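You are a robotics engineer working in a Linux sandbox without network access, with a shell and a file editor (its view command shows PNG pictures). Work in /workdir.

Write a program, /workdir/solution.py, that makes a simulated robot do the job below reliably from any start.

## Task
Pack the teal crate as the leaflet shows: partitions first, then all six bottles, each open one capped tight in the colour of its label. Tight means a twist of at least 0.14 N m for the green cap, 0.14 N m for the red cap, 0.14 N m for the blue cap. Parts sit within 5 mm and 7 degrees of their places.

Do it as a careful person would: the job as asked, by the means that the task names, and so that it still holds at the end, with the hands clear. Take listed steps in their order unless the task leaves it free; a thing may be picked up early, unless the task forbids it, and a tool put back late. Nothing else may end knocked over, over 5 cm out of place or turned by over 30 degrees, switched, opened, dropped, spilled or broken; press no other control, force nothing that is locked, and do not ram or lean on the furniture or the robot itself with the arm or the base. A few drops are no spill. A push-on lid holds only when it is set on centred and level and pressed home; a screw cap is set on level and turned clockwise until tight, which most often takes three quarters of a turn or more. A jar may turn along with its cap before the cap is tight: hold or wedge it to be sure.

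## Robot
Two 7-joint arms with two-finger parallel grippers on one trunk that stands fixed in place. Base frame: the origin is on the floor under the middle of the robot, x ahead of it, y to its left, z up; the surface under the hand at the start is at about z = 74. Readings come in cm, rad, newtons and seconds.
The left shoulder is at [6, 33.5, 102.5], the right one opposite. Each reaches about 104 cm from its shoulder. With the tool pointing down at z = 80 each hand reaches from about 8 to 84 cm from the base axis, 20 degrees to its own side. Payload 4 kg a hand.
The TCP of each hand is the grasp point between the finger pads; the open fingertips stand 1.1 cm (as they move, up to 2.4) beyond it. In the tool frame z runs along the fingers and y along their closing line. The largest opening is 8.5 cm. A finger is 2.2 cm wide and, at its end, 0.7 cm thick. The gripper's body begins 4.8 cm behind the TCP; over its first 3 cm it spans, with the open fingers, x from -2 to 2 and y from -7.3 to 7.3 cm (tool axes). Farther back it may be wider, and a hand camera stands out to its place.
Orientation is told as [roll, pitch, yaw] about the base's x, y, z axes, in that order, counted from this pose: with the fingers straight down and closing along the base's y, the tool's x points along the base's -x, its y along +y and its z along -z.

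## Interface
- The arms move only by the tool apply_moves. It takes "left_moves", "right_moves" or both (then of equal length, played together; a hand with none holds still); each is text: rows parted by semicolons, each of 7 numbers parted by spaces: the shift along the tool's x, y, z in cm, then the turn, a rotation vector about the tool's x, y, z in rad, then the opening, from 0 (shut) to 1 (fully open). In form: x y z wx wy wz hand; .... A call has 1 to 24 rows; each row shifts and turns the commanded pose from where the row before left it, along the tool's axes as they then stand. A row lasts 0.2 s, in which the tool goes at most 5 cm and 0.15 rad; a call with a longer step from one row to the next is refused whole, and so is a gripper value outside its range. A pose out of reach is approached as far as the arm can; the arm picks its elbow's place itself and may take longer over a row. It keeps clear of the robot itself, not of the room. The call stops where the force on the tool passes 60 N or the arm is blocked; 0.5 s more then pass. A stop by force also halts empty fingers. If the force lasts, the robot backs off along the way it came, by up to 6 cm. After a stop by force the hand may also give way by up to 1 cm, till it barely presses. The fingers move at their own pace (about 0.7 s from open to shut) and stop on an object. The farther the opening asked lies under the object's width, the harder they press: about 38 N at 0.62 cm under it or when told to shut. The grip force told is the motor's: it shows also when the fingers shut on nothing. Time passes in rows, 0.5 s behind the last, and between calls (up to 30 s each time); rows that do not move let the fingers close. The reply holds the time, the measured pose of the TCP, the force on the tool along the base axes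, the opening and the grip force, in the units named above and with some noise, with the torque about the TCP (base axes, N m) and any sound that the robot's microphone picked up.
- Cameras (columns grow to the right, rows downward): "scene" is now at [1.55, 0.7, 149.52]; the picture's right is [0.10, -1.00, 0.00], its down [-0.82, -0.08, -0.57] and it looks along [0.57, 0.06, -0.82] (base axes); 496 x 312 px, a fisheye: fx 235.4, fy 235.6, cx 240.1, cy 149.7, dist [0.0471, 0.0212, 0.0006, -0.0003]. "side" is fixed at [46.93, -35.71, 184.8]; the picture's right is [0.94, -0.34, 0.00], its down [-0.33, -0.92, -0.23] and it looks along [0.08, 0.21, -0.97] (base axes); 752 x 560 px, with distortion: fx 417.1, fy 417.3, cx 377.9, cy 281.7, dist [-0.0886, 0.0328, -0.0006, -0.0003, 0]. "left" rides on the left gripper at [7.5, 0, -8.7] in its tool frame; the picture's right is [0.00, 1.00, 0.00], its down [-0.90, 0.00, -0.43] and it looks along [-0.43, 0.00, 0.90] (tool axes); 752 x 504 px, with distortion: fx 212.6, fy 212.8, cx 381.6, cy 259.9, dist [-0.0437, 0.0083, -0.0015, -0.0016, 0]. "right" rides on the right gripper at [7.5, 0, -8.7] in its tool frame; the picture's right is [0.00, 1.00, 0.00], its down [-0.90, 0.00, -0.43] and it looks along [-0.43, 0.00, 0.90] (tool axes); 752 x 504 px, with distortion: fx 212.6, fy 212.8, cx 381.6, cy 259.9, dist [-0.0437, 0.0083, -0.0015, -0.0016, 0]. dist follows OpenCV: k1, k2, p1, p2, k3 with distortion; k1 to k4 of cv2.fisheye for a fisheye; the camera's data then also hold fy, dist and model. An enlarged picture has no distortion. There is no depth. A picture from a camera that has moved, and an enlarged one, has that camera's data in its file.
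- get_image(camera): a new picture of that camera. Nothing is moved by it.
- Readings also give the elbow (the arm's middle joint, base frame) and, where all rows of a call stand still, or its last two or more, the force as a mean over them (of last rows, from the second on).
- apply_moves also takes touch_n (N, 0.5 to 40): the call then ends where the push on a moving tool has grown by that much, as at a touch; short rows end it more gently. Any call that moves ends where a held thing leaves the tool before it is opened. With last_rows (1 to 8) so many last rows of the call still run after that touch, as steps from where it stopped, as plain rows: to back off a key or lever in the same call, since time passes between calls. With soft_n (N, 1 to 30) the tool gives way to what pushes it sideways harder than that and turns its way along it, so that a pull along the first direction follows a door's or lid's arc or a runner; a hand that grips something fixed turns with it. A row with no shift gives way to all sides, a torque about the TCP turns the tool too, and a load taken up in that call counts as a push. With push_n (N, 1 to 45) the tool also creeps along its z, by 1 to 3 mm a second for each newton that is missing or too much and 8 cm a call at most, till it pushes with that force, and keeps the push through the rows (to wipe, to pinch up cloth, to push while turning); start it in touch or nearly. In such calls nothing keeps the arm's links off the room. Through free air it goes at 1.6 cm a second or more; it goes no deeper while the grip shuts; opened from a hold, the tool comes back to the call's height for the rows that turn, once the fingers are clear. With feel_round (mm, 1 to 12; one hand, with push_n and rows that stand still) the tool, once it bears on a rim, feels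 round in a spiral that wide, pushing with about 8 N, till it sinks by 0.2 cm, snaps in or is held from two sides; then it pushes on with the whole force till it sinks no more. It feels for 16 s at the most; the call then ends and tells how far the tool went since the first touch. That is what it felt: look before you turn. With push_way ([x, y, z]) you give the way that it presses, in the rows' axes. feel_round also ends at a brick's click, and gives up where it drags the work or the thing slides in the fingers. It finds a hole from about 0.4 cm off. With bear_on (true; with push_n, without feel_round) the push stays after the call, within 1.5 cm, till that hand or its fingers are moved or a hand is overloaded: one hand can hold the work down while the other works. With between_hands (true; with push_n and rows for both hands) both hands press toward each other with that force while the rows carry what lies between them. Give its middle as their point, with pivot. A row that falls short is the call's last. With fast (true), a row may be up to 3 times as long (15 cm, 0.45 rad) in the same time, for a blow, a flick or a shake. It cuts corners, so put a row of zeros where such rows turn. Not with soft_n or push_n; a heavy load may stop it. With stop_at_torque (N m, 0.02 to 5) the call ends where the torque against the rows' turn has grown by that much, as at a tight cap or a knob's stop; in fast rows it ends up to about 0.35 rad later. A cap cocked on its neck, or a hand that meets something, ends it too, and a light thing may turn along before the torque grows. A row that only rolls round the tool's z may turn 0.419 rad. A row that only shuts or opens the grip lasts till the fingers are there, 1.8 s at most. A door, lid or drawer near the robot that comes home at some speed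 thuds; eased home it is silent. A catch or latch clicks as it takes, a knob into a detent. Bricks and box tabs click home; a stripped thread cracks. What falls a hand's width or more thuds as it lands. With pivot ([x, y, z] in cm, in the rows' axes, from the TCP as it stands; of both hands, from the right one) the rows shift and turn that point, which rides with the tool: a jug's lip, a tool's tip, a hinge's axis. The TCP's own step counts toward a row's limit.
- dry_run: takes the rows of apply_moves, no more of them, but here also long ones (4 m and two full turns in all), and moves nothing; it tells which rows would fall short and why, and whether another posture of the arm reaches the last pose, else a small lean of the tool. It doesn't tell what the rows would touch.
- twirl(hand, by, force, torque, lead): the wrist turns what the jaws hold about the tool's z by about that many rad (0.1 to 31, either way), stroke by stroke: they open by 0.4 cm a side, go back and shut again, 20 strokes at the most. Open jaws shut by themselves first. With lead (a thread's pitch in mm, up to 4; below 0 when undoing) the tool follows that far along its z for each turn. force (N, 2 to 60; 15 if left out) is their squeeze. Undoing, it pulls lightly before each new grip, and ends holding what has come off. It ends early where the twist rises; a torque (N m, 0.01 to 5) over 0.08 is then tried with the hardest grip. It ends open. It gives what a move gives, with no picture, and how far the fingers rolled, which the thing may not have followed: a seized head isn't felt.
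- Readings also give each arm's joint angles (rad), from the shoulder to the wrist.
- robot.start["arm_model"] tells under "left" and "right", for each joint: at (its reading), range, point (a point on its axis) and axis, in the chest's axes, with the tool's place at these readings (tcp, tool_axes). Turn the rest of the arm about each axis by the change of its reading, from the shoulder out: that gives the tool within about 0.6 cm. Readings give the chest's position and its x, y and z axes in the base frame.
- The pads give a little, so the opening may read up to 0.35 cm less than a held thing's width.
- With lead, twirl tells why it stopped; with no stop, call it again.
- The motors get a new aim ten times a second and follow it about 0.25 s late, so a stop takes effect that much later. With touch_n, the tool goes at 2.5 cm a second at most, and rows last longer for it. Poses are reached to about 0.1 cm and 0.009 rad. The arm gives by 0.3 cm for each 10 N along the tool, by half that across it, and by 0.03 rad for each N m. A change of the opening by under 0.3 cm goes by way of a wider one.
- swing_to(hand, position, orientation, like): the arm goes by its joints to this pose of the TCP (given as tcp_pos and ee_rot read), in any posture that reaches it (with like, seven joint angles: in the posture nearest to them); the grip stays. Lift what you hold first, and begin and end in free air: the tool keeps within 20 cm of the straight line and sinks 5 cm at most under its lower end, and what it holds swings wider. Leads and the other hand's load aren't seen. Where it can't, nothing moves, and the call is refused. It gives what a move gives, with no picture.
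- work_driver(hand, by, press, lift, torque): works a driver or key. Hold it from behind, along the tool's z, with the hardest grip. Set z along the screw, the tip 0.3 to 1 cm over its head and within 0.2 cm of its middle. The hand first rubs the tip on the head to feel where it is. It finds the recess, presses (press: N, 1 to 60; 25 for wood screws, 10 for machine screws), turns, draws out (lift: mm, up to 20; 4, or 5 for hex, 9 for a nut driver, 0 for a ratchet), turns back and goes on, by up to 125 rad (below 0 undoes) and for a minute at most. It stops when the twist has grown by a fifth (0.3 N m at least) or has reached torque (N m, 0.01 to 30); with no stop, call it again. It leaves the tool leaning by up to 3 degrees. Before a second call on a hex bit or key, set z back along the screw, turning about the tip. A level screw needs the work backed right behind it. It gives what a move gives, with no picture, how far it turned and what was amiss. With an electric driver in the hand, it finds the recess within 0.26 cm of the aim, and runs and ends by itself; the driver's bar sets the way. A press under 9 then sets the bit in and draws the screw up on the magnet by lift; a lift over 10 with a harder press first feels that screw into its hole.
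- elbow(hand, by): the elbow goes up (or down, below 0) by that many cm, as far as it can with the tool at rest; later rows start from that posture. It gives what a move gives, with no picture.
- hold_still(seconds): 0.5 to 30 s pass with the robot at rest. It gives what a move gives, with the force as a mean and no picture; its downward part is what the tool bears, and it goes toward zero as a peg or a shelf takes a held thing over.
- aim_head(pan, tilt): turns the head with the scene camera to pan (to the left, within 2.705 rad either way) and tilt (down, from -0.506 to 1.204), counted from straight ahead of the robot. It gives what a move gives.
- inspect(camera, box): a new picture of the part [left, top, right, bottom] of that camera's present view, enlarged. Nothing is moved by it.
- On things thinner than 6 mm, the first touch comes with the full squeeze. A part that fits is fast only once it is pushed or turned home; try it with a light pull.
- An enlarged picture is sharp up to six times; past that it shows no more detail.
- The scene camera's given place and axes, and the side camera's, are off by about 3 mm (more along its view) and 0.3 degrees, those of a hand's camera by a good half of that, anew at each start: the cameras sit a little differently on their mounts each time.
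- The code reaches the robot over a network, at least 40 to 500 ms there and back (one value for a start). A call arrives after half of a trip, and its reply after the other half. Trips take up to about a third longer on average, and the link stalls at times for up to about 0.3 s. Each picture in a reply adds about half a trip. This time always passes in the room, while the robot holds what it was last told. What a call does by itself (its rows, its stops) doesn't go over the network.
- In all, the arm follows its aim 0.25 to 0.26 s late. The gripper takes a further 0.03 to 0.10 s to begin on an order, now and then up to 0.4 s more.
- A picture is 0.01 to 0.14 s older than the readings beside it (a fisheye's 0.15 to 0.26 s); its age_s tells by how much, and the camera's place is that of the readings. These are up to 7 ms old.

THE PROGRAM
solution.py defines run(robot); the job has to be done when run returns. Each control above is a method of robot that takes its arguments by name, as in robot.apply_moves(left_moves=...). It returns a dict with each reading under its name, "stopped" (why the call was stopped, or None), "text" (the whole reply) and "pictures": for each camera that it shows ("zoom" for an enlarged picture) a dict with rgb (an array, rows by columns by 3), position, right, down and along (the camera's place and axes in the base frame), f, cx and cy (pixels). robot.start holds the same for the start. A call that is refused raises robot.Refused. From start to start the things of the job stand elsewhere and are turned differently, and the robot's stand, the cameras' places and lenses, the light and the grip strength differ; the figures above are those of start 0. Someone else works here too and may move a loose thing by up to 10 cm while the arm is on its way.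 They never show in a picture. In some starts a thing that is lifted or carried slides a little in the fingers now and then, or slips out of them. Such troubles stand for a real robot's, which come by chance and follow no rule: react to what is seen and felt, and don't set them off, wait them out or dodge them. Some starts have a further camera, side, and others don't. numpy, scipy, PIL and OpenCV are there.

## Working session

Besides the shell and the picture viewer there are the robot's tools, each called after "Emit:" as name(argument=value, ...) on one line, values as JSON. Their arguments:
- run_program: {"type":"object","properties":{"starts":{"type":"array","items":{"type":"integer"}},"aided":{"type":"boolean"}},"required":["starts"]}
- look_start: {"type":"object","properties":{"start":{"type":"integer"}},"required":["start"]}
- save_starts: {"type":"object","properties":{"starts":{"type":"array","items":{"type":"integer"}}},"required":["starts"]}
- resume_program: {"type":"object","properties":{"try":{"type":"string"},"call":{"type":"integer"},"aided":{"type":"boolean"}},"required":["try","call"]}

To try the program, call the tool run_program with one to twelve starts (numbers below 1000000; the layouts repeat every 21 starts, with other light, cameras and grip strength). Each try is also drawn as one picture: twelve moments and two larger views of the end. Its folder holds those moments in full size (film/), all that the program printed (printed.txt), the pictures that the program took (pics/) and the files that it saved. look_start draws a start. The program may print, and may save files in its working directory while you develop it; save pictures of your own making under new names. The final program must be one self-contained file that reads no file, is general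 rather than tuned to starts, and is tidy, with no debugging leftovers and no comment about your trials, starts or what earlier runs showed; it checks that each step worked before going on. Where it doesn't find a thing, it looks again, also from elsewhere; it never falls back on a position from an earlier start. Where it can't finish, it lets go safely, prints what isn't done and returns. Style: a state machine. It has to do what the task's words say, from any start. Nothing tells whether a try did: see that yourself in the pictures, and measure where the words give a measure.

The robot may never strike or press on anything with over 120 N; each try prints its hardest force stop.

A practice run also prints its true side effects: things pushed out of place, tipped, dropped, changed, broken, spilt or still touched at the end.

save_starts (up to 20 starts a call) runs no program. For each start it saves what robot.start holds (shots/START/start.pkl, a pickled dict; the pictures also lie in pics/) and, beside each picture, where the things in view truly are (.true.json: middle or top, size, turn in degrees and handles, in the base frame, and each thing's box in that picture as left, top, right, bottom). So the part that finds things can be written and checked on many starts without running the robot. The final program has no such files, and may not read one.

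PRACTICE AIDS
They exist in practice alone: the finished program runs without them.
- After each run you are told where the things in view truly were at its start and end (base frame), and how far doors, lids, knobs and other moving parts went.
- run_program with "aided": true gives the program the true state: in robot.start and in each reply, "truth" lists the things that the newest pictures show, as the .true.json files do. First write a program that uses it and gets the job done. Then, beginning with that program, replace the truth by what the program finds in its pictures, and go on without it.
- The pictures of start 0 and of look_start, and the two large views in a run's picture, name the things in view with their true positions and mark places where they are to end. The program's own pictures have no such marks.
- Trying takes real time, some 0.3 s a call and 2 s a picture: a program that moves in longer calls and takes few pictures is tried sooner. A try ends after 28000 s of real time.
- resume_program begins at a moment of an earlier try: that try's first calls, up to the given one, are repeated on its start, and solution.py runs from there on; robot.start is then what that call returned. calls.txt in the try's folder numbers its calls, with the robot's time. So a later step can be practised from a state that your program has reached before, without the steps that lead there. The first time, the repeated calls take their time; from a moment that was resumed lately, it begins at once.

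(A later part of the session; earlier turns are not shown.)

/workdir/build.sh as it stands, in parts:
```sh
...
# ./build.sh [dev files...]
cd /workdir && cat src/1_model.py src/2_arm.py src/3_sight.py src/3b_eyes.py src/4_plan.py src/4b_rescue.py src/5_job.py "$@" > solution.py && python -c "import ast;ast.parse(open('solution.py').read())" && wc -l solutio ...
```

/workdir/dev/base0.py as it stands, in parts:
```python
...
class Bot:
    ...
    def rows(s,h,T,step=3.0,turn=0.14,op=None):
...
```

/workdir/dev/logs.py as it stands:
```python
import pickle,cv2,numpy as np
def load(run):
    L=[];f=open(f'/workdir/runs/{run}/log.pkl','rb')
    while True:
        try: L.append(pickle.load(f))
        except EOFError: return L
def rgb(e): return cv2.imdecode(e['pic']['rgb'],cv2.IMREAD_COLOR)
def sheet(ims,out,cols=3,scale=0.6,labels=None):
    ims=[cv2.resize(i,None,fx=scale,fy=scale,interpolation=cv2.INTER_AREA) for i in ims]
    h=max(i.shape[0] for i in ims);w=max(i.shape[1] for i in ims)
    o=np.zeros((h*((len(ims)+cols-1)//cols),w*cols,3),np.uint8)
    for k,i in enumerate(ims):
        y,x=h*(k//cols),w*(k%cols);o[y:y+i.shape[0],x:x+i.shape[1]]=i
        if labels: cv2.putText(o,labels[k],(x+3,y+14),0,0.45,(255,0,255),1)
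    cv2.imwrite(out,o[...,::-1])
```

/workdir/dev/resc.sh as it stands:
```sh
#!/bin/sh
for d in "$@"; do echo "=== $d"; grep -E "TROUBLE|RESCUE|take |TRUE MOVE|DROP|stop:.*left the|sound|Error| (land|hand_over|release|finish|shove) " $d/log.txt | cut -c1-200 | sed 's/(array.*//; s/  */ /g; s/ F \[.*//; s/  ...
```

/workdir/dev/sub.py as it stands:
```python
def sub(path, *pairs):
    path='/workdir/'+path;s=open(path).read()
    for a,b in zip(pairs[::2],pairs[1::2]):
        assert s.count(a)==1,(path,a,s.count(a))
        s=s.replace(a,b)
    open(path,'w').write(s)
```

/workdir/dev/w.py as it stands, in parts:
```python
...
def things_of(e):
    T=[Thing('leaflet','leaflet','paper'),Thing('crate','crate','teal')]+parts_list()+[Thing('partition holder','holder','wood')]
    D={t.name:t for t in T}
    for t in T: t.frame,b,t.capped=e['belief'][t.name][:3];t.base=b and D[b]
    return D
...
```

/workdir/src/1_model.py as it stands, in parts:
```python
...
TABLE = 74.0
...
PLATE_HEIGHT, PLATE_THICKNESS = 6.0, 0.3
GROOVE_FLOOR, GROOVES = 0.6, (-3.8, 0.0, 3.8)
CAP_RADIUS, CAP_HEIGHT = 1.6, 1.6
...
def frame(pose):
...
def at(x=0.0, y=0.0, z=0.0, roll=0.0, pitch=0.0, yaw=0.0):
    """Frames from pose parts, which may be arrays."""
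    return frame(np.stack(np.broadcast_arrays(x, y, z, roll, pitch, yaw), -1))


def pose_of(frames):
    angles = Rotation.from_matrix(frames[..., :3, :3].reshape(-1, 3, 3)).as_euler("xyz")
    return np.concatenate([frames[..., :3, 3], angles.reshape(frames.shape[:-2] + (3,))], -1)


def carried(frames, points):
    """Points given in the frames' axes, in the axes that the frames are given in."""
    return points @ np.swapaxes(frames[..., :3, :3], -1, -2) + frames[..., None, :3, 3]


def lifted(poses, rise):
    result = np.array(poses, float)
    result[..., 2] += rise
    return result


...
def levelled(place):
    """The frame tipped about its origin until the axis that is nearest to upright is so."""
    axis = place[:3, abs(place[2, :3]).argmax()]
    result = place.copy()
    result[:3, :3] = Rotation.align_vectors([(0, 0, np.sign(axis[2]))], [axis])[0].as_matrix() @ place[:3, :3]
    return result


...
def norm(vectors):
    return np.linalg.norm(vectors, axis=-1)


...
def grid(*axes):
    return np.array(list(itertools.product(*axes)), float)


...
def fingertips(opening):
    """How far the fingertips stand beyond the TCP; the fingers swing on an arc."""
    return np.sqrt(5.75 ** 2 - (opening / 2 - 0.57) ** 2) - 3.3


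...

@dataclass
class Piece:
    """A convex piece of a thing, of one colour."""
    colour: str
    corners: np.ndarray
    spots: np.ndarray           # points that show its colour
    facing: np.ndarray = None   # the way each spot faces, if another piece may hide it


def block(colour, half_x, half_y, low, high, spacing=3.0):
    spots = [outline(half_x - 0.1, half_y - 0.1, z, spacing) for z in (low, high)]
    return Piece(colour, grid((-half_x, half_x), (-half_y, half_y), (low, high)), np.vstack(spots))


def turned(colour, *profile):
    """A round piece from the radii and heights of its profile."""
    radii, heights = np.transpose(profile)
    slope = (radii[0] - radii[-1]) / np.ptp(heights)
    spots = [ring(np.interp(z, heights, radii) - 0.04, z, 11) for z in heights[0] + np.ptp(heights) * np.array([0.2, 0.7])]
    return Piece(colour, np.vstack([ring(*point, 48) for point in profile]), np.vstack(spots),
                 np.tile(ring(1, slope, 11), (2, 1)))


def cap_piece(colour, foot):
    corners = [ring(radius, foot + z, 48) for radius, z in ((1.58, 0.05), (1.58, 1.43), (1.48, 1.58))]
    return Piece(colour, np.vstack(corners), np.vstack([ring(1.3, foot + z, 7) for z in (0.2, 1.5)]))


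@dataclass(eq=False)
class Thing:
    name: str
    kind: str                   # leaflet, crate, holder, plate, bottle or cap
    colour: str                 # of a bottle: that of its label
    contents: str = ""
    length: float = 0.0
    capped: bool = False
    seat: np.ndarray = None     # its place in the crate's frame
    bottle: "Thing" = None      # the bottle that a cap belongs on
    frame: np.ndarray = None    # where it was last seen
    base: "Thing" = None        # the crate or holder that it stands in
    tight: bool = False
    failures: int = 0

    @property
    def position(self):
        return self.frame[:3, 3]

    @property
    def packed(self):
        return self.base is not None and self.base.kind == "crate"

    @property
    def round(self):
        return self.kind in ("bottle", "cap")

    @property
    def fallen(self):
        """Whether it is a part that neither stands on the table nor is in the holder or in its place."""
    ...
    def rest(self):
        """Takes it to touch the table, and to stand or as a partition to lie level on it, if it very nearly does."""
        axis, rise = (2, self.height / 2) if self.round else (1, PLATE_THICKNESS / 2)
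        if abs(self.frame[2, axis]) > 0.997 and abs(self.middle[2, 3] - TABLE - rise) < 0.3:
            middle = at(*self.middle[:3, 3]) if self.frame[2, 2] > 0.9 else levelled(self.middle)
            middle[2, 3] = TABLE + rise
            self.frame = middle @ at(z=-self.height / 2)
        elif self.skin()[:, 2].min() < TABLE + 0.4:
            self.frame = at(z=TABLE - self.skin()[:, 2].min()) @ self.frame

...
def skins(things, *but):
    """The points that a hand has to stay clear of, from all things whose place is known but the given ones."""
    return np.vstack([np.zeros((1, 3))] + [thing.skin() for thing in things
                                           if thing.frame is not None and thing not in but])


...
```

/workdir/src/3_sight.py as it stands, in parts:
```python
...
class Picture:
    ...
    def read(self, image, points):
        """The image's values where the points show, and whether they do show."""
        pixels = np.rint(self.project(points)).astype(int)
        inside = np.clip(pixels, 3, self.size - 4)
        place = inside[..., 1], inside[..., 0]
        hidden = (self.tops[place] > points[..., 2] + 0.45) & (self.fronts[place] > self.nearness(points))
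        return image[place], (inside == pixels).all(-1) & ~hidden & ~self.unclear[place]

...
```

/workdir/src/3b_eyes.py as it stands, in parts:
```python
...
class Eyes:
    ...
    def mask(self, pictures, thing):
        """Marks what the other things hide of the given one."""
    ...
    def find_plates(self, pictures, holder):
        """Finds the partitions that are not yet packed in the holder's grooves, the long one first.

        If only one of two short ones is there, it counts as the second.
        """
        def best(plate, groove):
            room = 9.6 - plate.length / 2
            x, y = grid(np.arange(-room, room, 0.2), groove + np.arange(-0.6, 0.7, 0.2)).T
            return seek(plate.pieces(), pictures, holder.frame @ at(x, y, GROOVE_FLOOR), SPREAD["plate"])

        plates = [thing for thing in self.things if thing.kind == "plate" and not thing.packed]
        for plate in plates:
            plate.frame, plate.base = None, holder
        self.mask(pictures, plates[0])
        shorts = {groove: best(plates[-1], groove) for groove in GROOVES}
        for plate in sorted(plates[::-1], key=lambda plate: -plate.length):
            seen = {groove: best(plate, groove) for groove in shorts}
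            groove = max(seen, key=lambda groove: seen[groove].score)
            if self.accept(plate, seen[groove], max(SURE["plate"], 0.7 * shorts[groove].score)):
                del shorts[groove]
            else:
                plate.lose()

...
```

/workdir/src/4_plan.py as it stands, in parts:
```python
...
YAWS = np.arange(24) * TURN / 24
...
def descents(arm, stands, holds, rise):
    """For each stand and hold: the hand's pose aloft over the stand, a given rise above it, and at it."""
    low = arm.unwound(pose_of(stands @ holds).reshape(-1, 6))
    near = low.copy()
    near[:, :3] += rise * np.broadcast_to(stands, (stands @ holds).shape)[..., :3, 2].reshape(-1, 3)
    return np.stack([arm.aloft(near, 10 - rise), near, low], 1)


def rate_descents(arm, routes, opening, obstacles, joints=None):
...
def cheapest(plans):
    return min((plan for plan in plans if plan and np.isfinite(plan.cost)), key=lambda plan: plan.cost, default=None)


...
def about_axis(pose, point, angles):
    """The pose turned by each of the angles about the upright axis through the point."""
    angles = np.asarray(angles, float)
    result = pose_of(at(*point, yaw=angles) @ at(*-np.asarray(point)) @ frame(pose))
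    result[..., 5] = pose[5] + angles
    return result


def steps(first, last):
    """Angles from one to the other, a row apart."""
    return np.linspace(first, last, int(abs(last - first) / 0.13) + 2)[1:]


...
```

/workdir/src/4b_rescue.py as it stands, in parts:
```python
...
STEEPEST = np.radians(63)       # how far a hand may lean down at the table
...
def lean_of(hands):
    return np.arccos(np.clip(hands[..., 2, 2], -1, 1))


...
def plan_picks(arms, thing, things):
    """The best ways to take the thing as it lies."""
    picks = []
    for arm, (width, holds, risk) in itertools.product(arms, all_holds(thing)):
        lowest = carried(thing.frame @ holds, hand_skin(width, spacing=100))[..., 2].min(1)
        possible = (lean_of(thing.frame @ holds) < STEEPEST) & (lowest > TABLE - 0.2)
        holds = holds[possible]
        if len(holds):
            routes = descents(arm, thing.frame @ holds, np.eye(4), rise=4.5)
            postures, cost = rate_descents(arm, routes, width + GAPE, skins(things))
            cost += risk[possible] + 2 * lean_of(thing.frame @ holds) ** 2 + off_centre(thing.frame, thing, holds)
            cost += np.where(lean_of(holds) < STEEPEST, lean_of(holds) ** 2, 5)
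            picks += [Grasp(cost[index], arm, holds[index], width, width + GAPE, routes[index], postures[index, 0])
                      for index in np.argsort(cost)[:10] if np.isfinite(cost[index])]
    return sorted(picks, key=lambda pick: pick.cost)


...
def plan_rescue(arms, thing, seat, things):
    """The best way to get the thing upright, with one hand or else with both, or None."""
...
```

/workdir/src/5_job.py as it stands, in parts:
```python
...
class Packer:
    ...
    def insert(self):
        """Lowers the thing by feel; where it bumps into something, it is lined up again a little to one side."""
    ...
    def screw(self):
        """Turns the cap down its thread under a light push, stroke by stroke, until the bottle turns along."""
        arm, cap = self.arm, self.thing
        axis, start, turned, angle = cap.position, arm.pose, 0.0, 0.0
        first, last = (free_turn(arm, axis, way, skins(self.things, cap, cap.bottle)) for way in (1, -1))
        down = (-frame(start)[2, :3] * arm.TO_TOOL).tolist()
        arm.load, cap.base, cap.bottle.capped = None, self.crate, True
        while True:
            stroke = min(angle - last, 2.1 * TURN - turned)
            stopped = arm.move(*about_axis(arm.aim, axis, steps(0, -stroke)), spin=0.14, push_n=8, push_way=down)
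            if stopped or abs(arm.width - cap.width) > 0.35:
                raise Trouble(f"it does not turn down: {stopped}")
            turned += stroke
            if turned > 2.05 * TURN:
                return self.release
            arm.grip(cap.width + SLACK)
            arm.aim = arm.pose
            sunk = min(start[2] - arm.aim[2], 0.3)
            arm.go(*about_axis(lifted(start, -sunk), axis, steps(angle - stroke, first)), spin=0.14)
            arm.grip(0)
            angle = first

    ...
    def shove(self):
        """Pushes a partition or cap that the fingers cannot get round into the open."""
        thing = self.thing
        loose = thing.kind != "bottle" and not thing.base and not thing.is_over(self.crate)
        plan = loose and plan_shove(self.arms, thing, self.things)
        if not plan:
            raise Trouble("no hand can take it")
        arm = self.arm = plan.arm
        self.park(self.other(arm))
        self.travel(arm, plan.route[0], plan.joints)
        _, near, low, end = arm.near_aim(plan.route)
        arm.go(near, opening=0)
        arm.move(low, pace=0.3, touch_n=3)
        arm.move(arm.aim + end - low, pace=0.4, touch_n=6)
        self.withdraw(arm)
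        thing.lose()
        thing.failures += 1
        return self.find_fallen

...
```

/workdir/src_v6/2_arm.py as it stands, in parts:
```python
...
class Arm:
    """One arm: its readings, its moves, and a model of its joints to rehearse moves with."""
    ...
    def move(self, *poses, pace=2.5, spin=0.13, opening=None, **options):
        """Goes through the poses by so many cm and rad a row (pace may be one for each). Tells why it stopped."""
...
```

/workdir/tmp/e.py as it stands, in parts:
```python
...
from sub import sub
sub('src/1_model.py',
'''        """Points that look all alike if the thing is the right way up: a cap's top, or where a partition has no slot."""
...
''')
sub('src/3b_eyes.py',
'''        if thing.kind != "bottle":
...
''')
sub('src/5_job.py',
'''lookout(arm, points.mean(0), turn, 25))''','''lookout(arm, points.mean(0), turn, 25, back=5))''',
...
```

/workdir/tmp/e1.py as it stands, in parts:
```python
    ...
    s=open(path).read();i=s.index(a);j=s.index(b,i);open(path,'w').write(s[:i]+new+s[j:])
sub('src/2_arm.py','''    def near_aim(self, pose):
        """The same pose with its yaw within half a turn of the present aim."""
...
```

```bash
cd /workdir && sh dev/resc.sh runs/026_start170 runs/026_start176 runs/026_start172 runs/026_start168 | cut -c1-190; cat dev/tags.py dev/sheet.py
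```

```text
=== runs/026_start170
 DROP long partition at [71.06 10.11 83.09] carry
 TROUBLE dropped on purpose
 264.3 c86 shove [long partition]
 330.5 c104 shove [long partition]
 TRUE MOVE refill crate [[67.9, -2.1, 77.4]] -> [67.4, -3.8, 77.4] tilt 0 yaw 160.0
 421.4 c130 shove [long partition]
 494.8 c150 shove [long partition]
 562.8 c170 shove [long partition]
 632.5 c190 shove [long partition]
 701.2 c210 shove [long partition]
 730.5 c217 finish [long partition]
=== runs/026_start176
 DROP long partition at [74.05 20.77 82.99] carry
 TROUBLE dropped on purpose
 RESCUE [80.86 23.82 74.15] tilt 90 cost 17.3 pick left w5.85 lean 20 at [ 6.97 -1.9 3. ] land right at [0.42 0. 5.98] 
 take left w 6.02 for 5.85
 277.9 c102 hand_over [long partition]
 take right w 0.28 for 0.3
 317.2 c120 land [long partition]
 349.1 c138 release [long partition]
 DROP first short partition at [73.92 24.48 82.86] carry
 TROUBLE dropped on purpose
 RESCUE [76.28 25.85 76.16] tilt 90 cost 17.7 pick left w5.85 lean 0 at [-2.7 1.65 3. ] land right at [3.12 0. 5.98] 
 stop: 197 stopped in row 1 (left hand): the held thing left the tool
 take left w 0.01 for 5.85
 TROUBLE the fingers of the left hand shut to 0.01 cm
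 RESCUE [76.67 25.52 76.12] tilt 90 cost 17.9 pick left w5.85 lean 0 at [-2.7 1.65 3. ] land right at [3.12 0. 5.98] 
 take left w 0.02 for 5.85
 TROUBLE the fingers of the left hand shut to 0.02 cm
 644.0 c255 shove [first short partition]
 703.4 c273 shove [first short partition]
 762.9 c291 shove [first short partition]
 820.8 c309 shove [first short partition]
 878.0 c327 shove [first short partition]
 905.2 c334 finish [first short partition]
=== runs/026_start172
 DROP long partition at [71.1 12.01 83.03] carry
 TROUBLE dropped on purpose
 RESCUE [72.25 16.3 78.22] tilt 9 cost 0.6 pick left w0.3 lean 6 at [0.42 0. 5.98] land left at [0.42 0. 5.98] None
 take left w 0.27 for 0.3
 243.6 c98 land [long partition]
 263.8 c112 release [long partition]
 DROP first short partition at [67.95 23.98 82.94] carry
 TROUBLE dropped on purpose
 358.1 c160 shove [first short partition]
 TROUBLE no hand can take it
 430.4 c184 shove [first short partition]
 TROUBLE no hand can take it
 502.7 c206 shove [first short partition]
 TROUBLE no hand can take it
 573.9 c228 shove [first short partition]
 TROUBLE no hand can take it
 639.2 c250 shove [first short partition]
 TROUBLE no hand can take it
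 709.8 c272 shove [first short partition]
 TROUBLE no hand can take it
 785.5 c296 shove [first short partition]
 TROUBLE no hand can take it
 785.5 c296 finish [first short partition]
=== runs/026_start168
 DROP long partition at [66.19 13.2 82.91] carry
 TROUBLE dropped on purpose
 TROUBLE the fingers of the left hand shut to 0.59 cm
 TRUE MOVE short partition [[67.5, 19.5, 77.6], [72.6, 17.1, 77.6]] -> [71.9, 16.8, 77.6] tilt 0 yaw -70.0
 TROUBLE the long partition is not where it was
 TROUBLE the fingers of the left hand shut to 0.61 cm
 TROUBLE the fingers of the left hand shut to 0.59 cm
 TROUBLE the long partition is not where it was
 TROUBLE the fingers of the left hand shut to 0.6 cm
 TROUBLE the fingers of the left hand shut to 0.59 cm
 526.0 c224 finish [long partition]
import sys;sys.path.insert(0,'/workdir/dev')
import logs,itertools
for run in sys.argv[1:]:
    L=logs.load(run);print(run,' '.join(f"{k}:{g[0][0]}-{g[-1][0]}" for k,g in ((k,list(g)) for k,g in itertools.groupby(enumerate(L),key=lambda x:x[1]['tag']))))
"""sheet.py out cols run:i,j,k ..."""
import sys;sys.path.insert(0,'/workdir/dev')
import logs,cv2,numpy as np
ims=[];lab=[]
for a in sys.argv[3:]:
    run,ix=a.split(':');L=logs.load(run)
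    for i in map(int,ix.split(',')):
        im=logs.rgb(L[i]);s=min(380/im.shape[1],280/im.shape[0]);ims.append(cv2.resize(im,None,fx=s,fy=s,interpolation=cv2.INTER_AREA));lab.append(f"{run[9:]} {i} {L[i]['tag']}")
logs.sheet(ims,sys.argv[1],int(sys.argv[2]),1.0,lab)
```

```bash
cd /workdir && python dev/tags.py 026_start170 026_start176 026_start172 026_start168 | cut -c1-900
```

```text
026_start170 survey:0-3 calibrate:4-14 choose_side:15-18 find_partitions:19-20 approach:21-23 grasp:24-24 carry:25-26 recover:27-30 find_partitions:31-32 find_fallen:33-88
026_start176 survey:0-3 calibrate:4-14 choose_side:15-18 find_partitions:19-20 approach:21-23 grasp:24-24 carry:25-26 recover:27-30 find_partitions:31-32 find_fallen:33-39 approach:40-41 grasp:42-42 hand_over:43-43 carry:44-45 line_up:46-49 release:50-51 approach:52-54 grasp:55-55 carry:56-57 recover:58-61 find_partitions:62-63 find_fallen:64-70 approach:71-72 grasp:73-73 recover:74-77 find_partitions:78-79 find_fallen:80-86 approach:87-88 grasp:89-89 recover:90-93 find_partitions:94-95 find_fallen:96-130
026_start172 survey:0-3 calibrate:4-14 choose_side:15-18 find_partitions:19-20 approach:21-23 grasp:24-24 carry:25-26 recover:27-30 find_partitions:31-32 find_fallen:33-39 approach:40-41 grasp:42-42 carry:43-44 line_up:45-48 release:49-50 approach:51-53 grasp:54-54 carry:55-56 recover:57-60 find_partitions:61-62 find_fallen:63-69 recover:70-73 find_partitions:74-75 find_fallen:76-83 recover:84-87 find_partitions:88-89 find_fallen:90-96 recover:97-100 find_partitions:101-102 find_fallen:103-109 recover:110-113 find_partitions:114-115 find_fallen:116-122 recover:123-126 find_partitions:127-128 find_fallen:129-135 recover:136-139 find_partitions:140-141 find_fallen:142-149
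026_start168 survey:0-3 calibrate:4-14 choose_side:15-18 find_partitions:19-20 approach:21-23 grasp:24-24 carry:25-26 recover:27-30 find_partitions:31-32 approach:33-35 grasp:36-36 recover:37-40 find_partitions:41-42 approach:43-46 recover:47-50 find_partitions:51-52 approach:53-55 grasp:56-56 recover:57-60 find_partitions:61-62 approach:63-65 grasp:66-66 recover:67-70 find_partitions:71-72 approach:73-76 recover:77-80 find_partitions:81-82 approach:83-85 grasp:86-86 recover:87-90 find_partitions:91-92 approach:93-95 grasp:96-96
```

```bash
cd /workdir && python dev/sheet.py tmp/a.png 4 026_start170:34,37,38,45,53,86 026_start176:67,68,83,100,101,128 026_start172:67,68 026_start168:32,36
```

```text
(no output)
```

View /workdir/tmp/a.png

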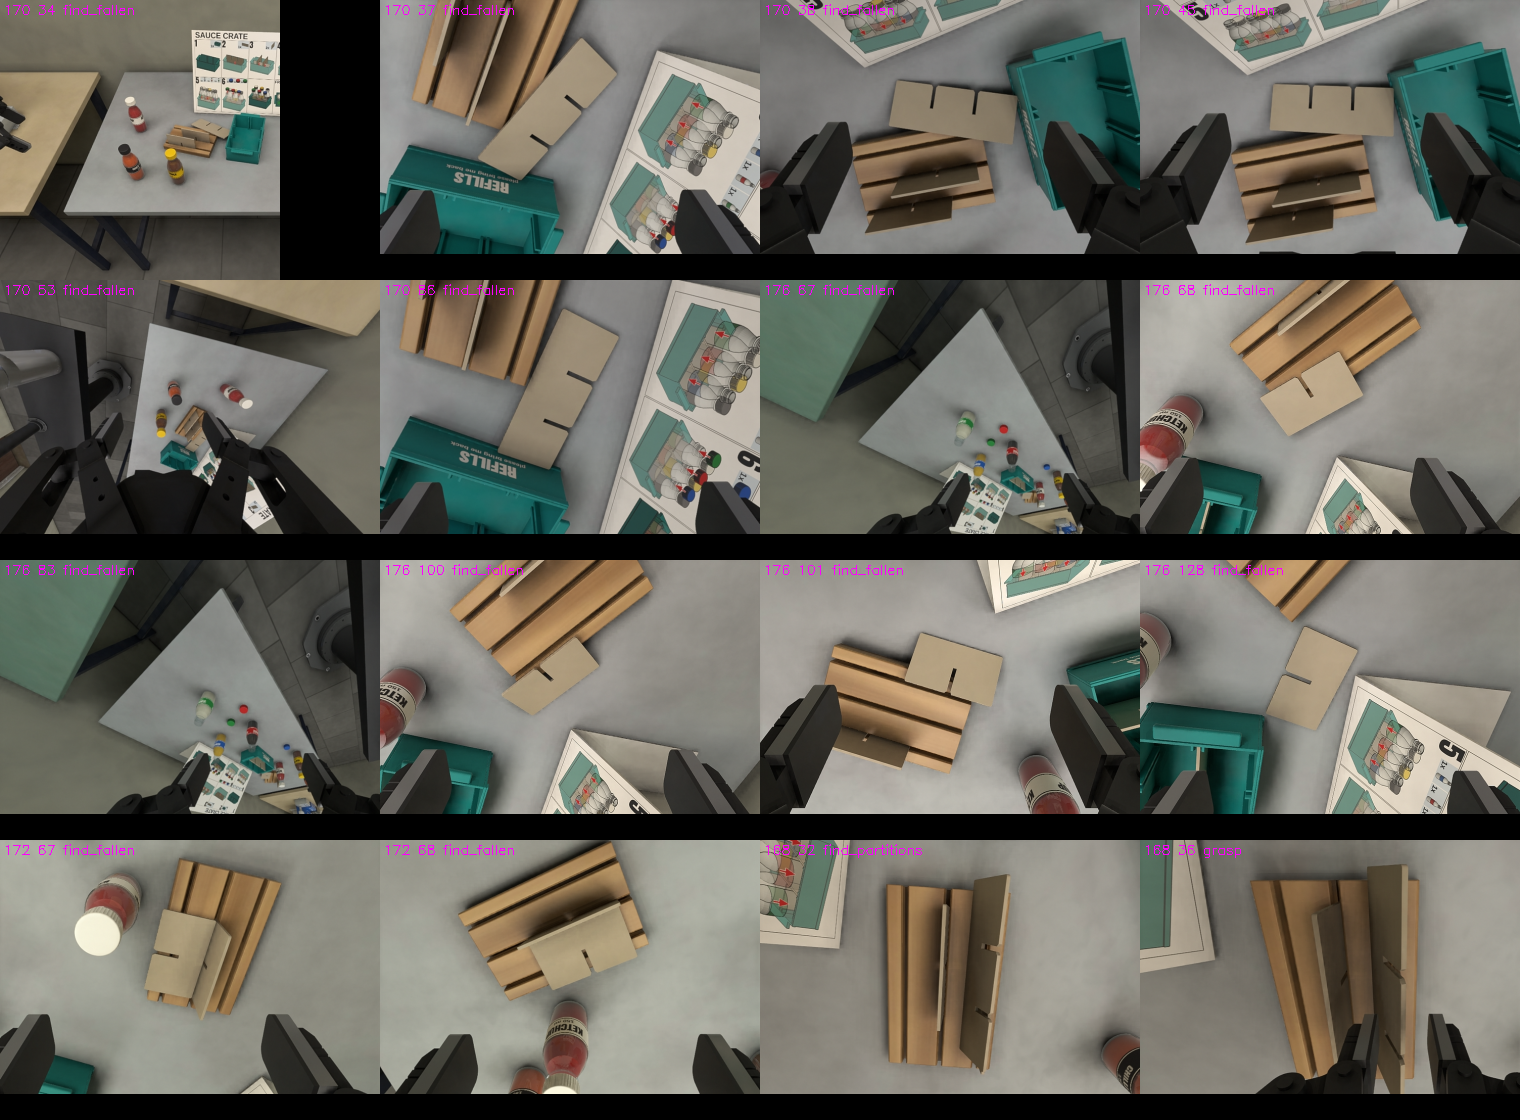

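```bash
cd /workdir && grep -n -A26 "def plan_drag\|def plan_shove" src_v5/4b_rescue.py src_v4/4b_rescue.py 2>/dev/null | cut -d- -f3- | head -60; grep -n -A22 "def drag\|def shove" src_v5/5_job.py src_v4/5_job.py | cut -d- -f3- | head -50; sh dev/show.sh 026_start176 440 520 | head -40
```

```text
 455.6 c187 approach [first short partition] real 740
 RESCUE [76.28 25.85 76.16] tilt 90 cost 17.7 pick left w5.85 lean 0 at [-2.7 1.65 3. ] land right at [3.12 0. 5.98] (array([ 53.93, 7.86, 111.7 , -0.3 , -0.68, 5.4 ]), a
 466.0 c190 grasp [first short partition] real 760
 see#73 first short partition: ok 0.65=0.97*0.67 n162 [73.84 27.5 76.4 0.92] t90 err [ 0.02 -0.12 0.3 ] yaw -0.4 TILT 90
 move done off [ 0.03 0.09 0.03 -0. -0. -0. ] F [1.2 0.4 0.7] T [0.02 0.02 0. ] w 7.32
 stop: 197 stopped in row 1 (left hand): the held thing left the tool
 move stopped off [ 0.05 0.15 0.58 -0. -0. 0. ] F [ 0.4 -0.7 -0.5] T [-0.02 0.01 -0.01] w 0.01
 take left w 0.01 for 5.85 F [ 0.4 -0.7 -0.5]
 TROUBLE the fingers of the left hand shut to 0.01 cm
 478.5 c197 recover [first short partition] real 772
 see#77 leaflet: ok 0.43=0.87*0.50 n272 [85.65 -2.5 74. -1.49] t0 
 see#77 crate: ok 0.54=0.67*0.80 n297 [69.37 3.3 74. -1.54] t0 err [ 0.07 -0. 0. ] yaw -0.1
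 see#77 ketchup bottle: ok 0.45=0.84*0.53 n495 [62.91 17.96 74. 0. ] t0 err [ 0.01 0.06 -0.05]
 see#77 fish sauce bottle: ok 0.54=0.79*0.68 n425 [49.45 12.07 74. 0. ] t0 err [-0.05 0.07 -0.05]
 see#77 chilli sauce bottle: ok 0.36=0.60*0.59 n319 [51.96 35.04 74. 0. ] t0 err [-0.04 0.24 -0.05]
 see#77 vinegar bottle: ok 0.30=0.64*0.46 n312 [ 62.75 -39.27 74. 0. ] t0 err [ 0.05 -0.17 0. ]
 see#77 soy sauce bottle: ok 0.48=0.76*0.64 n349 [ 57.49 -19.7 74. 0. ] t0 err [-0.01 -0.2 0. ]
 see#77 cooking oil bottle: ok 0.48=0.78*0.62 n354 [ 74.72 -20.65 74. 0. ] t0 err [ 0.12 -0.15 0. ]
 see#77 green cap: ok 0.67=0.82*0.82 n125 [ 64.36 -25.65 74. 0. ] t0 err [ 0.06 -0.15 0. ]
 see#77 red cap: ok 0.73=0.86*0.85 n132 [ 55.71 -28.43 74. 0. ] t0 err [ 0.01 -0.23 0. ]
 see#77 blue cap: ok 0.75=0.91*0.83 n156 [51.8 3.55 74. 0. ] t0 err [-0. -0.05 0. ]
 see#77 partition holder: ok 0.44=0.60*0.74 n85 [75.08 32.6 74. -2.12] t0 err [-0.02 0.1 0. ] yaw -0.2 (old)
 495.8 c206 find_partitions [first short partition] real 820
 see#78 partition holder: ok 0.47=0.78*0.60 n129 [75.09 32.51 74. -2.11] t0 err [-0.01 0.01 0. ] yaw -0.1
 see#79 second short partition: ok 0.38=0.97*0.39 n96 [72.84 36.18 74.6 -2.12] t0 err [-0.06 -0.02 0. ] yaw -0.4
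 see#79 first short partition: NO 0.07=0.81*0.08 n96 [76.13 27.56 74.6 -2.1 ] t0 err [-0.47 2.06 1.5 ] yaw 7.7 TILT 90
 514.9 c210 find_fallen [first short partition] real 838
 see#83 first short partition: ok 0.60=0.93*0.64 n61 [79.13 23.66 76.1 -2.2 ] t88 err [ 0.11 -0.08 0.11] yaw 1.8 TILT 90
 see#86 first short partition: ok 0.69=0.98*0.70 n385 [79.05 23.68 76.13 0.91] t90 err [0.07 0.02 0.02] yaw 0.3 TILT 90
```

```bash
cd /workdir && ls; ls src_v5 runs/023_start129 | head -30; grep -l "def plan_drag\|def drag" -r . --include=*.py 2>/dev/null | head; grep -n -B1 -A6 " drag \[" runs/023_start129/log.txt | cut -c1-200 | head -40
```

```text
build.sh
dev
pics
runs
shots
solution.py
src
src_aided_v1
src_v2
src_v3
src_v4
src_v5
src_v6
start0
tmp
truth.py
runs/023_start129:
calls.txt
film
film.png
log.pkl
log.txt
pics
printed.txt
solution.py
start.pkl

src_v5:
1_model.py
2_arm.py
3_sight.py
3b_eyes.py
4_plan.py
4b_rescue.py
5_job.py
./runs/023_start128/solution.py
./runs/023_start127/solution.py
./runs/023_start134/solution.py
./runs/023_start126/solution.py
./runs/023_start135/solution.py
./runs/023_start129/solution.py
./runs/023_start133/solution.py
./runs/023_start130/solution.py
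./runs/023_start131/solution.py
./runs/023_start136/solution.py
199-     .. left [73.69 -0.07 99.   -0.27 -0.21  0.47] cpu 0.2
200:  526.9 c213 drag [first short partition] real 786
201-   stop: 216 stopped in row 17 (left hand): the force on the tool changed by as much as was asked; the commanded pose now lies on the row's line, as far along as t
202-   move stopped off [ 0.03 -0.08  1.18  0.   -0.    0.  ] F [-1.5  1.1  0.5] T [-0.04 -0.01 -0.03] w 0.02
203-   move done off [ 0.02 -0.11 -0.03  0.    0.   -0.  ] F [ 1.2 -1.   3. ] T [-0.04 -0.01 -0.01] w 0.02
204-     .. left [69.98  2.23 98.    0.    0.4   1.83] cpu 1.1
205-  552.8 c220 find_fallen [first short partition] real 808
206-   see#95 first short partition: ok 0.61=0.91*0.66 n71 [69.91  3.54 75.14 -2.87] t92 err [-0.77  0.05  0.95] yaw -0.2 TILT 90
--
210-     .. left [68.94  1.56 99.   -0.14 -0.11  0.44] cpu 0.2
211:  582.7 c231 drag [first short partition] real 848
212-   stop: 235 stopped in row 18 (right hand): the force on the tool changed by as much as was asked; the commanded pose now lies on the row's line, as far along as 
213-   move stopped off [ 0.02 -0.02  0.73  0.    0.    0.  ] F [0.5 0.5 1.4] T [ 0.05 -0.02  0.01] w 0.01
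214-   move done off [ 0.04 -0.07 -0.01 -0.    0.    0.  ] F [ 1.7 -0.8  3.7] T [ 0.   -0.05 -0.04] w 0.01
215-     .. right [62.54 -0.36 98.   -0.01 -0.01  1.31] cpu 1.1
216-  619.8 c239 find_fallen [first short partition] real 879
217-   see#102 first short partition: ok 0.65=0.92*0.70 n70 [60.84  3.59 73.99  0.25] t89 err [ 0.19 -0.01 -0.04] yaw -0.6 TILT 90
```

```bash
cd /workdir && grep -A32 "^def plan_drag" runs/023_start129/solution.py; grep -A24 "    def drag" runs/023_start129/solution.py; grep -A3 " drag \[" runs/023_start1*/log.txt | grep move | cut -c1-170
```

```text
def plan_drag(arms, thing, things):
    """The best way to press on the thing with shut fingers and to pull it into the open, or None."""
    obstacles, skin, pulls, plans = skins(things, thing), thing.skin(), ring(6.0, 0, 16), []
    passing = skin + np.multiply.outer(np.linspace(0.2, 1, 5), pulls)[:, :, None]
    gaps = KDTree(obstacles[obstacles[:, 2] > skin[:, 2].min() + 0.3, :2]).query(passing[..., :2])[0]
    pull = np.append(pulls[np.exp(-gaps / 1.5).sum((0, 2)).argmin()], (0, 0, 0))
    x, pitch, yaw = grid({0, -0.3 * thing.length, 0.3 * thing.length}, (0, -0.4, 0.4), YAWS).T
    spots = at(*(thing.middle @ at(x))[:, :3, 3].T)
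    for arm in arms:
        routes = descents(arm, spots, at(pitch=pitch, yaw=yaw) @ at(z=fingertips(0) + 0.4), rise=3.5)
        postures, cost = rate_descents(arm, routes, 0, obstacles)
        cost += rate_descents(arm, routes + pull, 0, obstacles)[1] + abs(x) / 2 + abs(pitch)
        best = cost.argmin()
        plans.append(Grasp(cost[best], arm, None, 0, 0, np.vstack([routes[best], routes[best, -1] + pull]), postures[best, 0]))
    return cheapest(plans)

# --------------------------------------------------------------------------------------------------- job

TRIES = 8                       # for each thing
SNUG = 0.29                     # N m: the twist at which a cap counts as tight, well over the 0.14 asked for
NOTABLE = {"plate": 0.35, "bottle": 0.3, "cap": 0.12}        # a slide in the fingers that is more than noise
FEELERS = ((0, 0), (0, 0), (1, 0), (-1, 0), (0, 1), (0, -1), (2, 0), (-2, 0))       # offsets to try after a bump
LOOKOUTS = ((52, 14), (50, 42), (70, 30), (66, 4))          # spots for the left hand to search from


def shifted(route, before, after):
    """The route moved along with a thing whose frame has changed."""
    result = pose_of(after @ np.linalg.inv(before) @ frame(route))
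    result[..., 5] = route[..., 5] + wrapped(result[..., 5] - route[..., 5])
    return result


class Packer:
    def drag(self):
        """Pulls a partition or cap that the fingers cannot get round into the open."""
        thing = self.thing
        loose = thing.kind != "bottle" and not thing.base and not thing.is_over(self.crate)
        plan = loose and plan_drag(self.arms, thing, self.things)
        if not plan:
            raise Trouble("no hand can take it")
        arm = self.arm = plan.arm
        self.park(self.other(arm))
        self.travel(arm, plan.route[0], plan.joints)
        _, near, low, end = arm.near_aim(plan.route)
        arm.go(near, opening=0)
        arm.move(lifted(low, -1), pace=0.25, touch_n=3)
        arm.move(arm.aim + end - low, pace=0.4, push_n=4, push_way=arm.downwards)
        self.withdraw(arm)
        thing.lose()
        thing.failures += 1
        return self.find_fallen

    def lift_fallen(self):
        """Lifts the thing high enough to be turned over."""
        arm, low = self.arm, self.plan.route[2]
        arm.go(lifted(low, 2), arm.aloft(low, 10), pace=(0.6, 1.5))
        arm.move(arm.overhead(arm.aim))
        if not arm.holding:
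runs/023_start126/log.txt-   move stopped off [-0.07 -0.09  1.02  0.   -0.   -0.  ] F [ 1.5 -0.8  0.6] T [-0.01 -0.02  0.02] w 0.0
runs/023_start126/log.txt-   move done off [ 0.02 -0.16 -0.6   0.    0.01 -0.  ] F [-1.7 -1.5  4.4] T [-0.04  0.03  0.01] w 0.0
runs/023_start126/log.txt-   move stopped off [ 0.   -0.01  0.86  0.    0.01  0.  ] F [-1.1  0.1  0.4] T [-0.01  0.02  0.01] w 0.0
runs/023_start126/log.txt-   move done off [ 0.06 -0.23 -0.91  0.01 -0.   -0.  ] F [-0.5 -2.1  4.5] T [-0.06  0.07  0.01] w 0.0
runs/023_start126/log.txt-   move stopped off [ 0.02 -0.    0.89  0.    0.   -0.  ] F [-0.7 -0.2  0.5] T [0.02 0.   0.  ] w 0.0
runs/023_start126/log.txt-   move done off [ 0.08 -0.2  -0.92 -0.    0.   -0.  ] F [-1.3 -3.1  5.6] T [-0.06  0.01  0.02] w 0.0
runs/023_start126/log.txt-   move stopped off [-0.02 -0.01  0.26  0.    0.   -0.  ] F [-1.  -0.2  0.7] T [-0.03  0.02 -0.01] w 0.0
runs/023_start126/log.txt-   move done off [-0.12  0.02 -0.03  0.    0.    0.  ] F [ 0.2 -2.1  4. ] T [-0.03  0.01  0.03] w 0.0
runs/023_start127/log.txt-   move stopped off [-0.01 -0.04  0.7   0.    0.    0.  ] F [-1.7  0.   0.2] T [-0.02 -0.01  0.03] w 0.01
runs/023_start127/log.txt-   move done off [ 0.09 -0.02 -1.76  0.   -0.   -0.  ] F [-0.7  0.5 -0.1] T [0.03 0.04 0.01] w 0.01
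runs/023_start127/log.txt-   move stopped off [-0.02  0.01  0.78  0.   -0.    0.  ] F [-1.7 -0.2  1.1] T [0.03 0.   0.01] w 0.01
runs/023_start127/log.txt-   move done off [ 0.18  0.02 -1.4  -0.   -0.    0.  ] F [2.8 0.6 4.8] T [ 0.03 -0.04 -0.01] w 0.01
runs/023_start127/log.txt-   move stopped off [ 0.02  0.04  0.78  0.    0.   -0.01] F [-0.5  0.   1.6] T [0.01 0.01 0.01] w 0.0
runs/023_start127/log.txt-   move done off [ 0.22  0.02 -1.4  -0.01 -0.01  0.  ] F [3.2 0.  3.5] T [ 0.03 -0.07 -0.01] w 0.0
runs/023_start127/log.txt-   move stopped off [0.08 0.02 0.85 0.   0.   0.  ] F [-1.2 -0.5  1. ] T [-0.01  0.01 -0.04] w 0.04
runs/023_start127/log.txt-   move done off [ 0.27  0.05 -1.48 -0.   -0.    0.  ] F [1.8 0.3 3.8] T [ 0.06 -0.06  0.  ] w 0.04
runs/023_start129/log.txt-   move stopped off [ 0.03 -0.08  1.18  0.   -0.    0.  ] F [-1.5  1.1  0.5] T [-0.04 -0.01 -0.03] w 0.02
runs/023_start129/log.txt-   move done off [ 0.02 -0.11 -0.03  0.    0.   -0.  ] F [ 1.2 -1.   3. ] T [-0.04 -0.01 -0.01] w 0.02
runs/023_start129/log.txt-   move stopped off [ 0.02 -0.02  0.73  0.    0.    0.  ] F [0.5 0.5 1.4] T [ 0.05 -0.02  0.01] w 0.01
runs/023_start129/log.txt-   move done off [ 0.04 -0.07 -0.01 -0.    0.    0.  ] F [ 1.7 -0.8  3.7] T [ 0.   -0.05 -0.04] w 0.01
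```

```bash
cd /workdir && cp -r src src_v7 && python - <<'EOF'
import sys;sys.path.insert(0,'dev')
from sub import sub
s=open('src/4b_rescue.py').read()
i=s.index('def plan_shove')
s=s[:i]+'''@dataclass
class Shove:
    cost: float
    arm: Arm
    route: np.ndarray           # poses aloft, just above where the fingers set on, there, and where they end
    joints: np.ndarray
    on_top: bool                # whether they drag the thing from above rather than push it from behind


def prospect(arms, thing, shift, things):
    """What speaks against the thing as it would lie on the table after the shift."""
    moved = replace(thing)
    if thing.kind == "plate":
        moved.frame = at(*thing.middle[:3, 3], roll=np.pi / 2, yaw=pose_of(thing.frame)[5]) @ at(z=-thing.height / 2)
    moved.frame = at(*shift, TABLE - moved.skin()[:, 2].min()) @ moved.frame
    picks = plan_picks(arms, moved, [moved if other is thing else other for other in things])
    far = min(norm(moved.middle[:2, 3] - arm.shoulder[:2]) for arm in arms)
    return min(picks[0].cost if picks else 20, 20) + max(far - 66, 0) / 2 + max(48 - moved.middle[0, 3], 0) * 3


def free_shifts(thing, obstacles):
    """Shifts along the table by which the thing runs into nothing that it does not touch already."""
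    skin = thing.skin()
    in_the_way = KDTree(obstacles[obstacles[:, 2] > skin[:, 2].min() + 0.3, :2])
    for way in at(yaw=pose_of(thing.frame)[5] + YAWS)[:, :2, 0]:
        contacts = (in_the_way.query(skin[:, :2] + np.outer(np.arange(14), way)[:, None])[0] < 0.8).sum(1)
        yield from (length * way for length in (4, 8, 13) if contacts[:length + 1].max() <= contacts[0] + 4)


def finger_spots(thing, shift):
    """Where fingertips may set on to shift the thing: frames, what speaks against each, and which lie on it."""
    heading = np.arctan2(shift[1], shift[0])
    aside, level = grid((0, -1.2, 1.2), (0.05, HOLDER_TOP + 0.05)).T
    lines = at(*thing.middle[:2, 3], TABLE + level, yaw=heading) @ at(y=aside)
    ahead, across, above = np.moveaxis(carried(np.linalg.inv(lines), thing.skin()), 2, 0)
    struck = (abs(across) < 0.9) & (above > 0.1)
    spots = [(line @ at(x=behind - 2.2), 2 + abs(offset), False) for line, behind, offset, hits
             in zip(lines, np.where(struck, ahead, 0).min(1), aside, struck.any(1)) if hits]
    if thing.kind == "plate" and abs(thing.frame[2, 1]) > 0.997:
        spots += [(at(*(thing.middle @ at(x))[:3, 3], yaw=heading) @ at(z=0.3), abs(x), True) for x in (0, -2, 2)]
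    return map(np.array, zip(*spots))


def plan_shove(arms, thing, things):
    """The best way to push or drag the thing with shut fingers to where it can be taken, or None."""
    obstacles, plans = skins(things, thing), []
    pitch, yaw = grid((0, -0.4, 0.4), YAWS[::3]).T
    hands = at(z=1.1 * np.sin(abs(pitch)), pitch=pitch, yaw=yaw) @ at(z=fingertips(0))
    goals = [(prospect(arms, thing, shift, things) + norm(shift) / 4, shift) for shift in free_shifts(thing, obstacles)]
    for goal_cost, shift in sorted(goals, key=lambda goal: goal[0]):
        if cheapest(plans) and cheapest(plans).cost < goal_cost + 2:
            break
        spots, spot_cost, on_top = finger_spots(thing, shift)
        way = np.outer(np.where(on_top, 1, 1 + 1.5 / norm(shift)), (*shift, 0, 0, 0, 0)).repeat(len(hands), 0)
        for arm in arms:
            routes = descents(arm, spots[:, None], hands, rise=4.0)
            postures, cost = rate_descents(arm, routes, 0, obstacles)
            pushes = routes[:, 2:] + way[:, None] * [[0.3], [1]]
            cost += rate_descents(arm, pushes, 0, obstacles)[1] + (spot_cost[:, None] + abs(pitch)).ravel()
            best = cost.argmin()
            plans.append(Shove(goal_cost + cost[best], arm, np.vstack([routes[best], pushes[best, 1]]),
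                               postures[best, 0], on_top[best // len(hands)]))
    return cheapest(plans)
'''
open('src/4b_rescue.py','w').write(s)
sub('src/4b_rescue.py',
'''            cost += np.where(lean_of(holds) < STEEPEST, lean_of(holds) ** 2, 5)
''','''            cost += np.where(lean_of(holds) < STEEPEST, lean_of(holds) ** 2, 5)
            cost += random.uniform(0, max(thing.failures - 1, 0) / 2, len(cost))
''',
'''    """The best ways to take the thing as it lies."""
    picks = []
''','''    """The best ways to take the thing as it lies; they vary after failures, so that a try is not just repeated."""
    picks, random = [], np.random.default_rng(thing.failures)
''')
sub('src/1_model.py',
'GROOVE_FLOOR, GROOVES = 0.6, (-3.8, 0.0, 3.8)','HOLDER_TOP, GROOVE_FLOOR, GROOVES = 2.0, 0.6, (-3.8, 0.0, 3.8)',
'''        """Takes it to touch the table, and to stand or as a partition to lie level on it, if it very nearly does."""
        axis, rise = (2, self.height / 2) if self.round else (1, PLATE_THICKNESS / 2)
        if abs(self.frame[2, axis]) > 0.997 and abs(self.middle[2, 3] - TABLE - rise) < 0.3:
            middle = at(*self.middle[:3, 3]) if self.frame[2, 2] > 0.9 else levelled(self.middle)
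            middle[2, 3] = TABLE + rise
''','''        """Takes it to touch the table, or to stand or lie level on that or the holder, if it very nearly does."""
        axis, rise = (2, self.height / 2) if self.round else (1, PLATE_THICKNESS / 2)
        level = TABLE + rise + HOLDER_TOP * (self.middle[2, 3] - rise > TABLE + HOLDER_TOP / 2)
        if abs(self.frame[2, axis]) > 0.997 and abs(self.middle[2, 3] - level) < 0.35:
            middle = at(*self.middle[:3, 3]) if self.frame[2, 2] > 0.9 else levelled(self.middle)
            middle[2, 3] = level
''')
sub('src/3b_eyes.py',
'''        """Finds the partitions that are not yet packed in the holder's grooves, the long one first.

        If only one of two short ones is there, it counts as the second.
        """
''','''        """Looks for the missing partitions, the long one first, in those grooves of the holder that are free."""
''',
'''        plates = [thing for thing in self.things if thing.kind == "plate" and not thing.packed]
        for plate in plates:
            plate.frame, plate.base = None, holder
        self.mask(pictures, plates[0])
        shorts = {groove: best(plates[-1], groove) for groove in GROOVES}
        for plate in sorted(plates[::-1], key=lambda plate: -plate.length):
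''','''        taken = np.array([np.linalg.solve(holder.frame, thing.frame)[1, 3]
                          for thing in self.things if thing.base is holder])
        plates = [thing for thing in self.things if thing.kind == "plate" and thing.frame is None]
        for plate in plates:
            plate.base = holder
        self.mask(pictures, plates[0])
        shorts = {groove: best(plates[-1], groove) for groove in GROOVES if (abs(taken - groove) > 1.5).all()}
        for plate in plates:
''')
sub('src/2_arm.py',
'''    @property
    def holding(self):''','''    @property
    def downwards(self):
        """The way down, in the axes of the rows."""
        return (-frame(self.aim)[2, :3] * self.TO_TOOL).tolist()

    @property
    def holding(self):''')
sub('src/5_job.py',
'''        down = (-frame(start)[2, :3] * arm.TO_TOOL).tolist()
''','',
'''            stopped = arm.move(*about_axis(arm.aim, axis, steps(0, -stroke)), spin=0.14, push_n=8, push_way=down)
''','''            arc = about_axis(arm.aim, axis, steps(0, -stroke))
            stopped = arm.move(*arc, spin=0.14, push_n=8, push_way=arm.downwards)
''',
'''        """Pushes a partition or cap that the fingers cannot get round into the open."""''','''        """Pushes or drags a partition or cap that the fingers cannot get round into the open."""''',
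'''        arm.move(low, pace=0.3, touch_n=3)
        arm.move(arm.aim + end - low, pace=0.4, touch_n=6)
''','''        arm.move(lifted(low, -0.8 * plan.on_top), pace=0.25, touch_n=3)
        feel = {"push_n": 4, "push_way": arm.downwards} if plan.on_top else {"touch_n": 6}
        arm.move(arm.aim + end - low, pace=0.4, **feel)
''',
'TRIES = 8                       #','TRIES = 10                      #')
EOF
cat > dev/b_shove.py <<'EOF'
import sys;sys.path.insert(0,'/workdir/dev')
from w import *
cases=[('026_start170',40),('026_start170',47),('026_start170',82),('026_start176',71),('026_start176',103),('026_start176',124),('026_start172',70),('026_start172',84)]
part=int(sys.argv[-1])
for run,i in cases[part::2]:
    L=logs.load(run);e=L[i];name=e['name']
    while e['belief'][name][0] is None or e['belief'][name][1]: i-=1;e=L[i]
    T=things_of(e);th=T[name];th.failures=1;th.rest()
    st=pickle.load(open(f"/workdir/runs/{run}/start.pkl",'rb'));arms=[Arm(None,h,dict(st)) for h in('left','right')]
    things=list(T.values())
    t0=time.process_time();r=plan_rescue(arms,th,T['crate'].frame@th.seat,things);t1=time.process_time()
    d=plan_shove(arms,th,things)
    s=f"{run} {i} {th.middle[:3,3]} tilt {np.degrees(lean_of(th.frame)):.0f} yaw {np.degrees(pose_of(th.frame)[5]):.0f} rescue {r and round(r.cost,1)} cpu {t1-t0:.1f} {time.process_time()-t1:.1f} n{len(list(free_shifts(th,skins(things,th))))}"
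    if d: s+=f" {d.arm.name} cost {d.cost:.1f} top {d.on_top} {d.route[2]} by {(d.route[3]-d.route[2])[:2]}"
    print(s,flush=True)
EOF
cat dev/two.sh; sh dev/two.sh dev/b_shove.py
```

```text
#!/bin/sh
# two.sh script args...: runs parts 0 and 1 side by side
s=$1; shift
OMP_NUM_THREADS=1 python $s "$@" 0 > /workdir/tmp/a.txt 2>&1 &
OMP_NUM_THREADS=1 python $s "$@" 1 > /workdir/tmp/b.txt 2>&1; wait
cat /workdir/tmp/a.txt /workdir/tmp/b.txt | sort -n
026_start170 39 [74.77 10.68 75.83] tilt 106 yaw -124 rescue None cpu 0.2 13.0 n16 left cost 29.3 top False [67.62  8.55 78.47  0.    0.    2.02] by [4.95 2.4 ]
026_start170 46 [75.95 10.49 75.74] tilt 106 yaw 60 rescue None cpu 0.2 12.3 n11 right cost 35.0 top False [68.76  7.83 78.71  0.   -0.4   1.05] by [5.31 1.45]
026_start170 80 [74.98  7.04 74.96] tilt 94 yaw -111 rescue None cpu 0.1 6.8 n16 left cost 29.0 top False [77.75 16.68 76.71  0.    0.4   2.77] by [-2.01 -5.12]
026_start172 70 [68.9  27.69 76.15] tilt 90 yaw 100 rescue None cpu 0.4 10.6 n30 left cost 12.6 top True [68.9  27.69 78.87  0.    0.    3.57] by [-2.79 -7.5 ]
026_start172 84 [68.85 27.7  76.15] tilt 90 yaw 100 rescue None cpu 0.3 10.2 n30 left cost 12.6 top True [68.3  26.94 79.11  0.    0.4   4.09] by [-4.64 -6.52]
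026_start176 102 [77.94 24.51 75.79] tilt 116 yaw -127 rescue None cpu 0.1 8.7 n35 left cost 15.5 top False [79.67 24.33 78.71 -0.   -0.4   0.66] by [-4.35 -3.36]
026_start176 123 [79.4  21.5  74.15] tilt 90 yaw 68 rescue None cpu 2.0 2.5 n12 left cost 13.5 top True [78.84 20.74 77.11  0.    0.4   4.07] by [-2.4 -3.2]
026_start176 71 [76.28 25.85 76.15] tilt 90 yaw 53 rescue 17.9 cpu 3.5 8.4 n40 left cost 12.3 top True [76.28 25.85 78.87  0.    0.    5.11] by [-3.69 -1.53]
```

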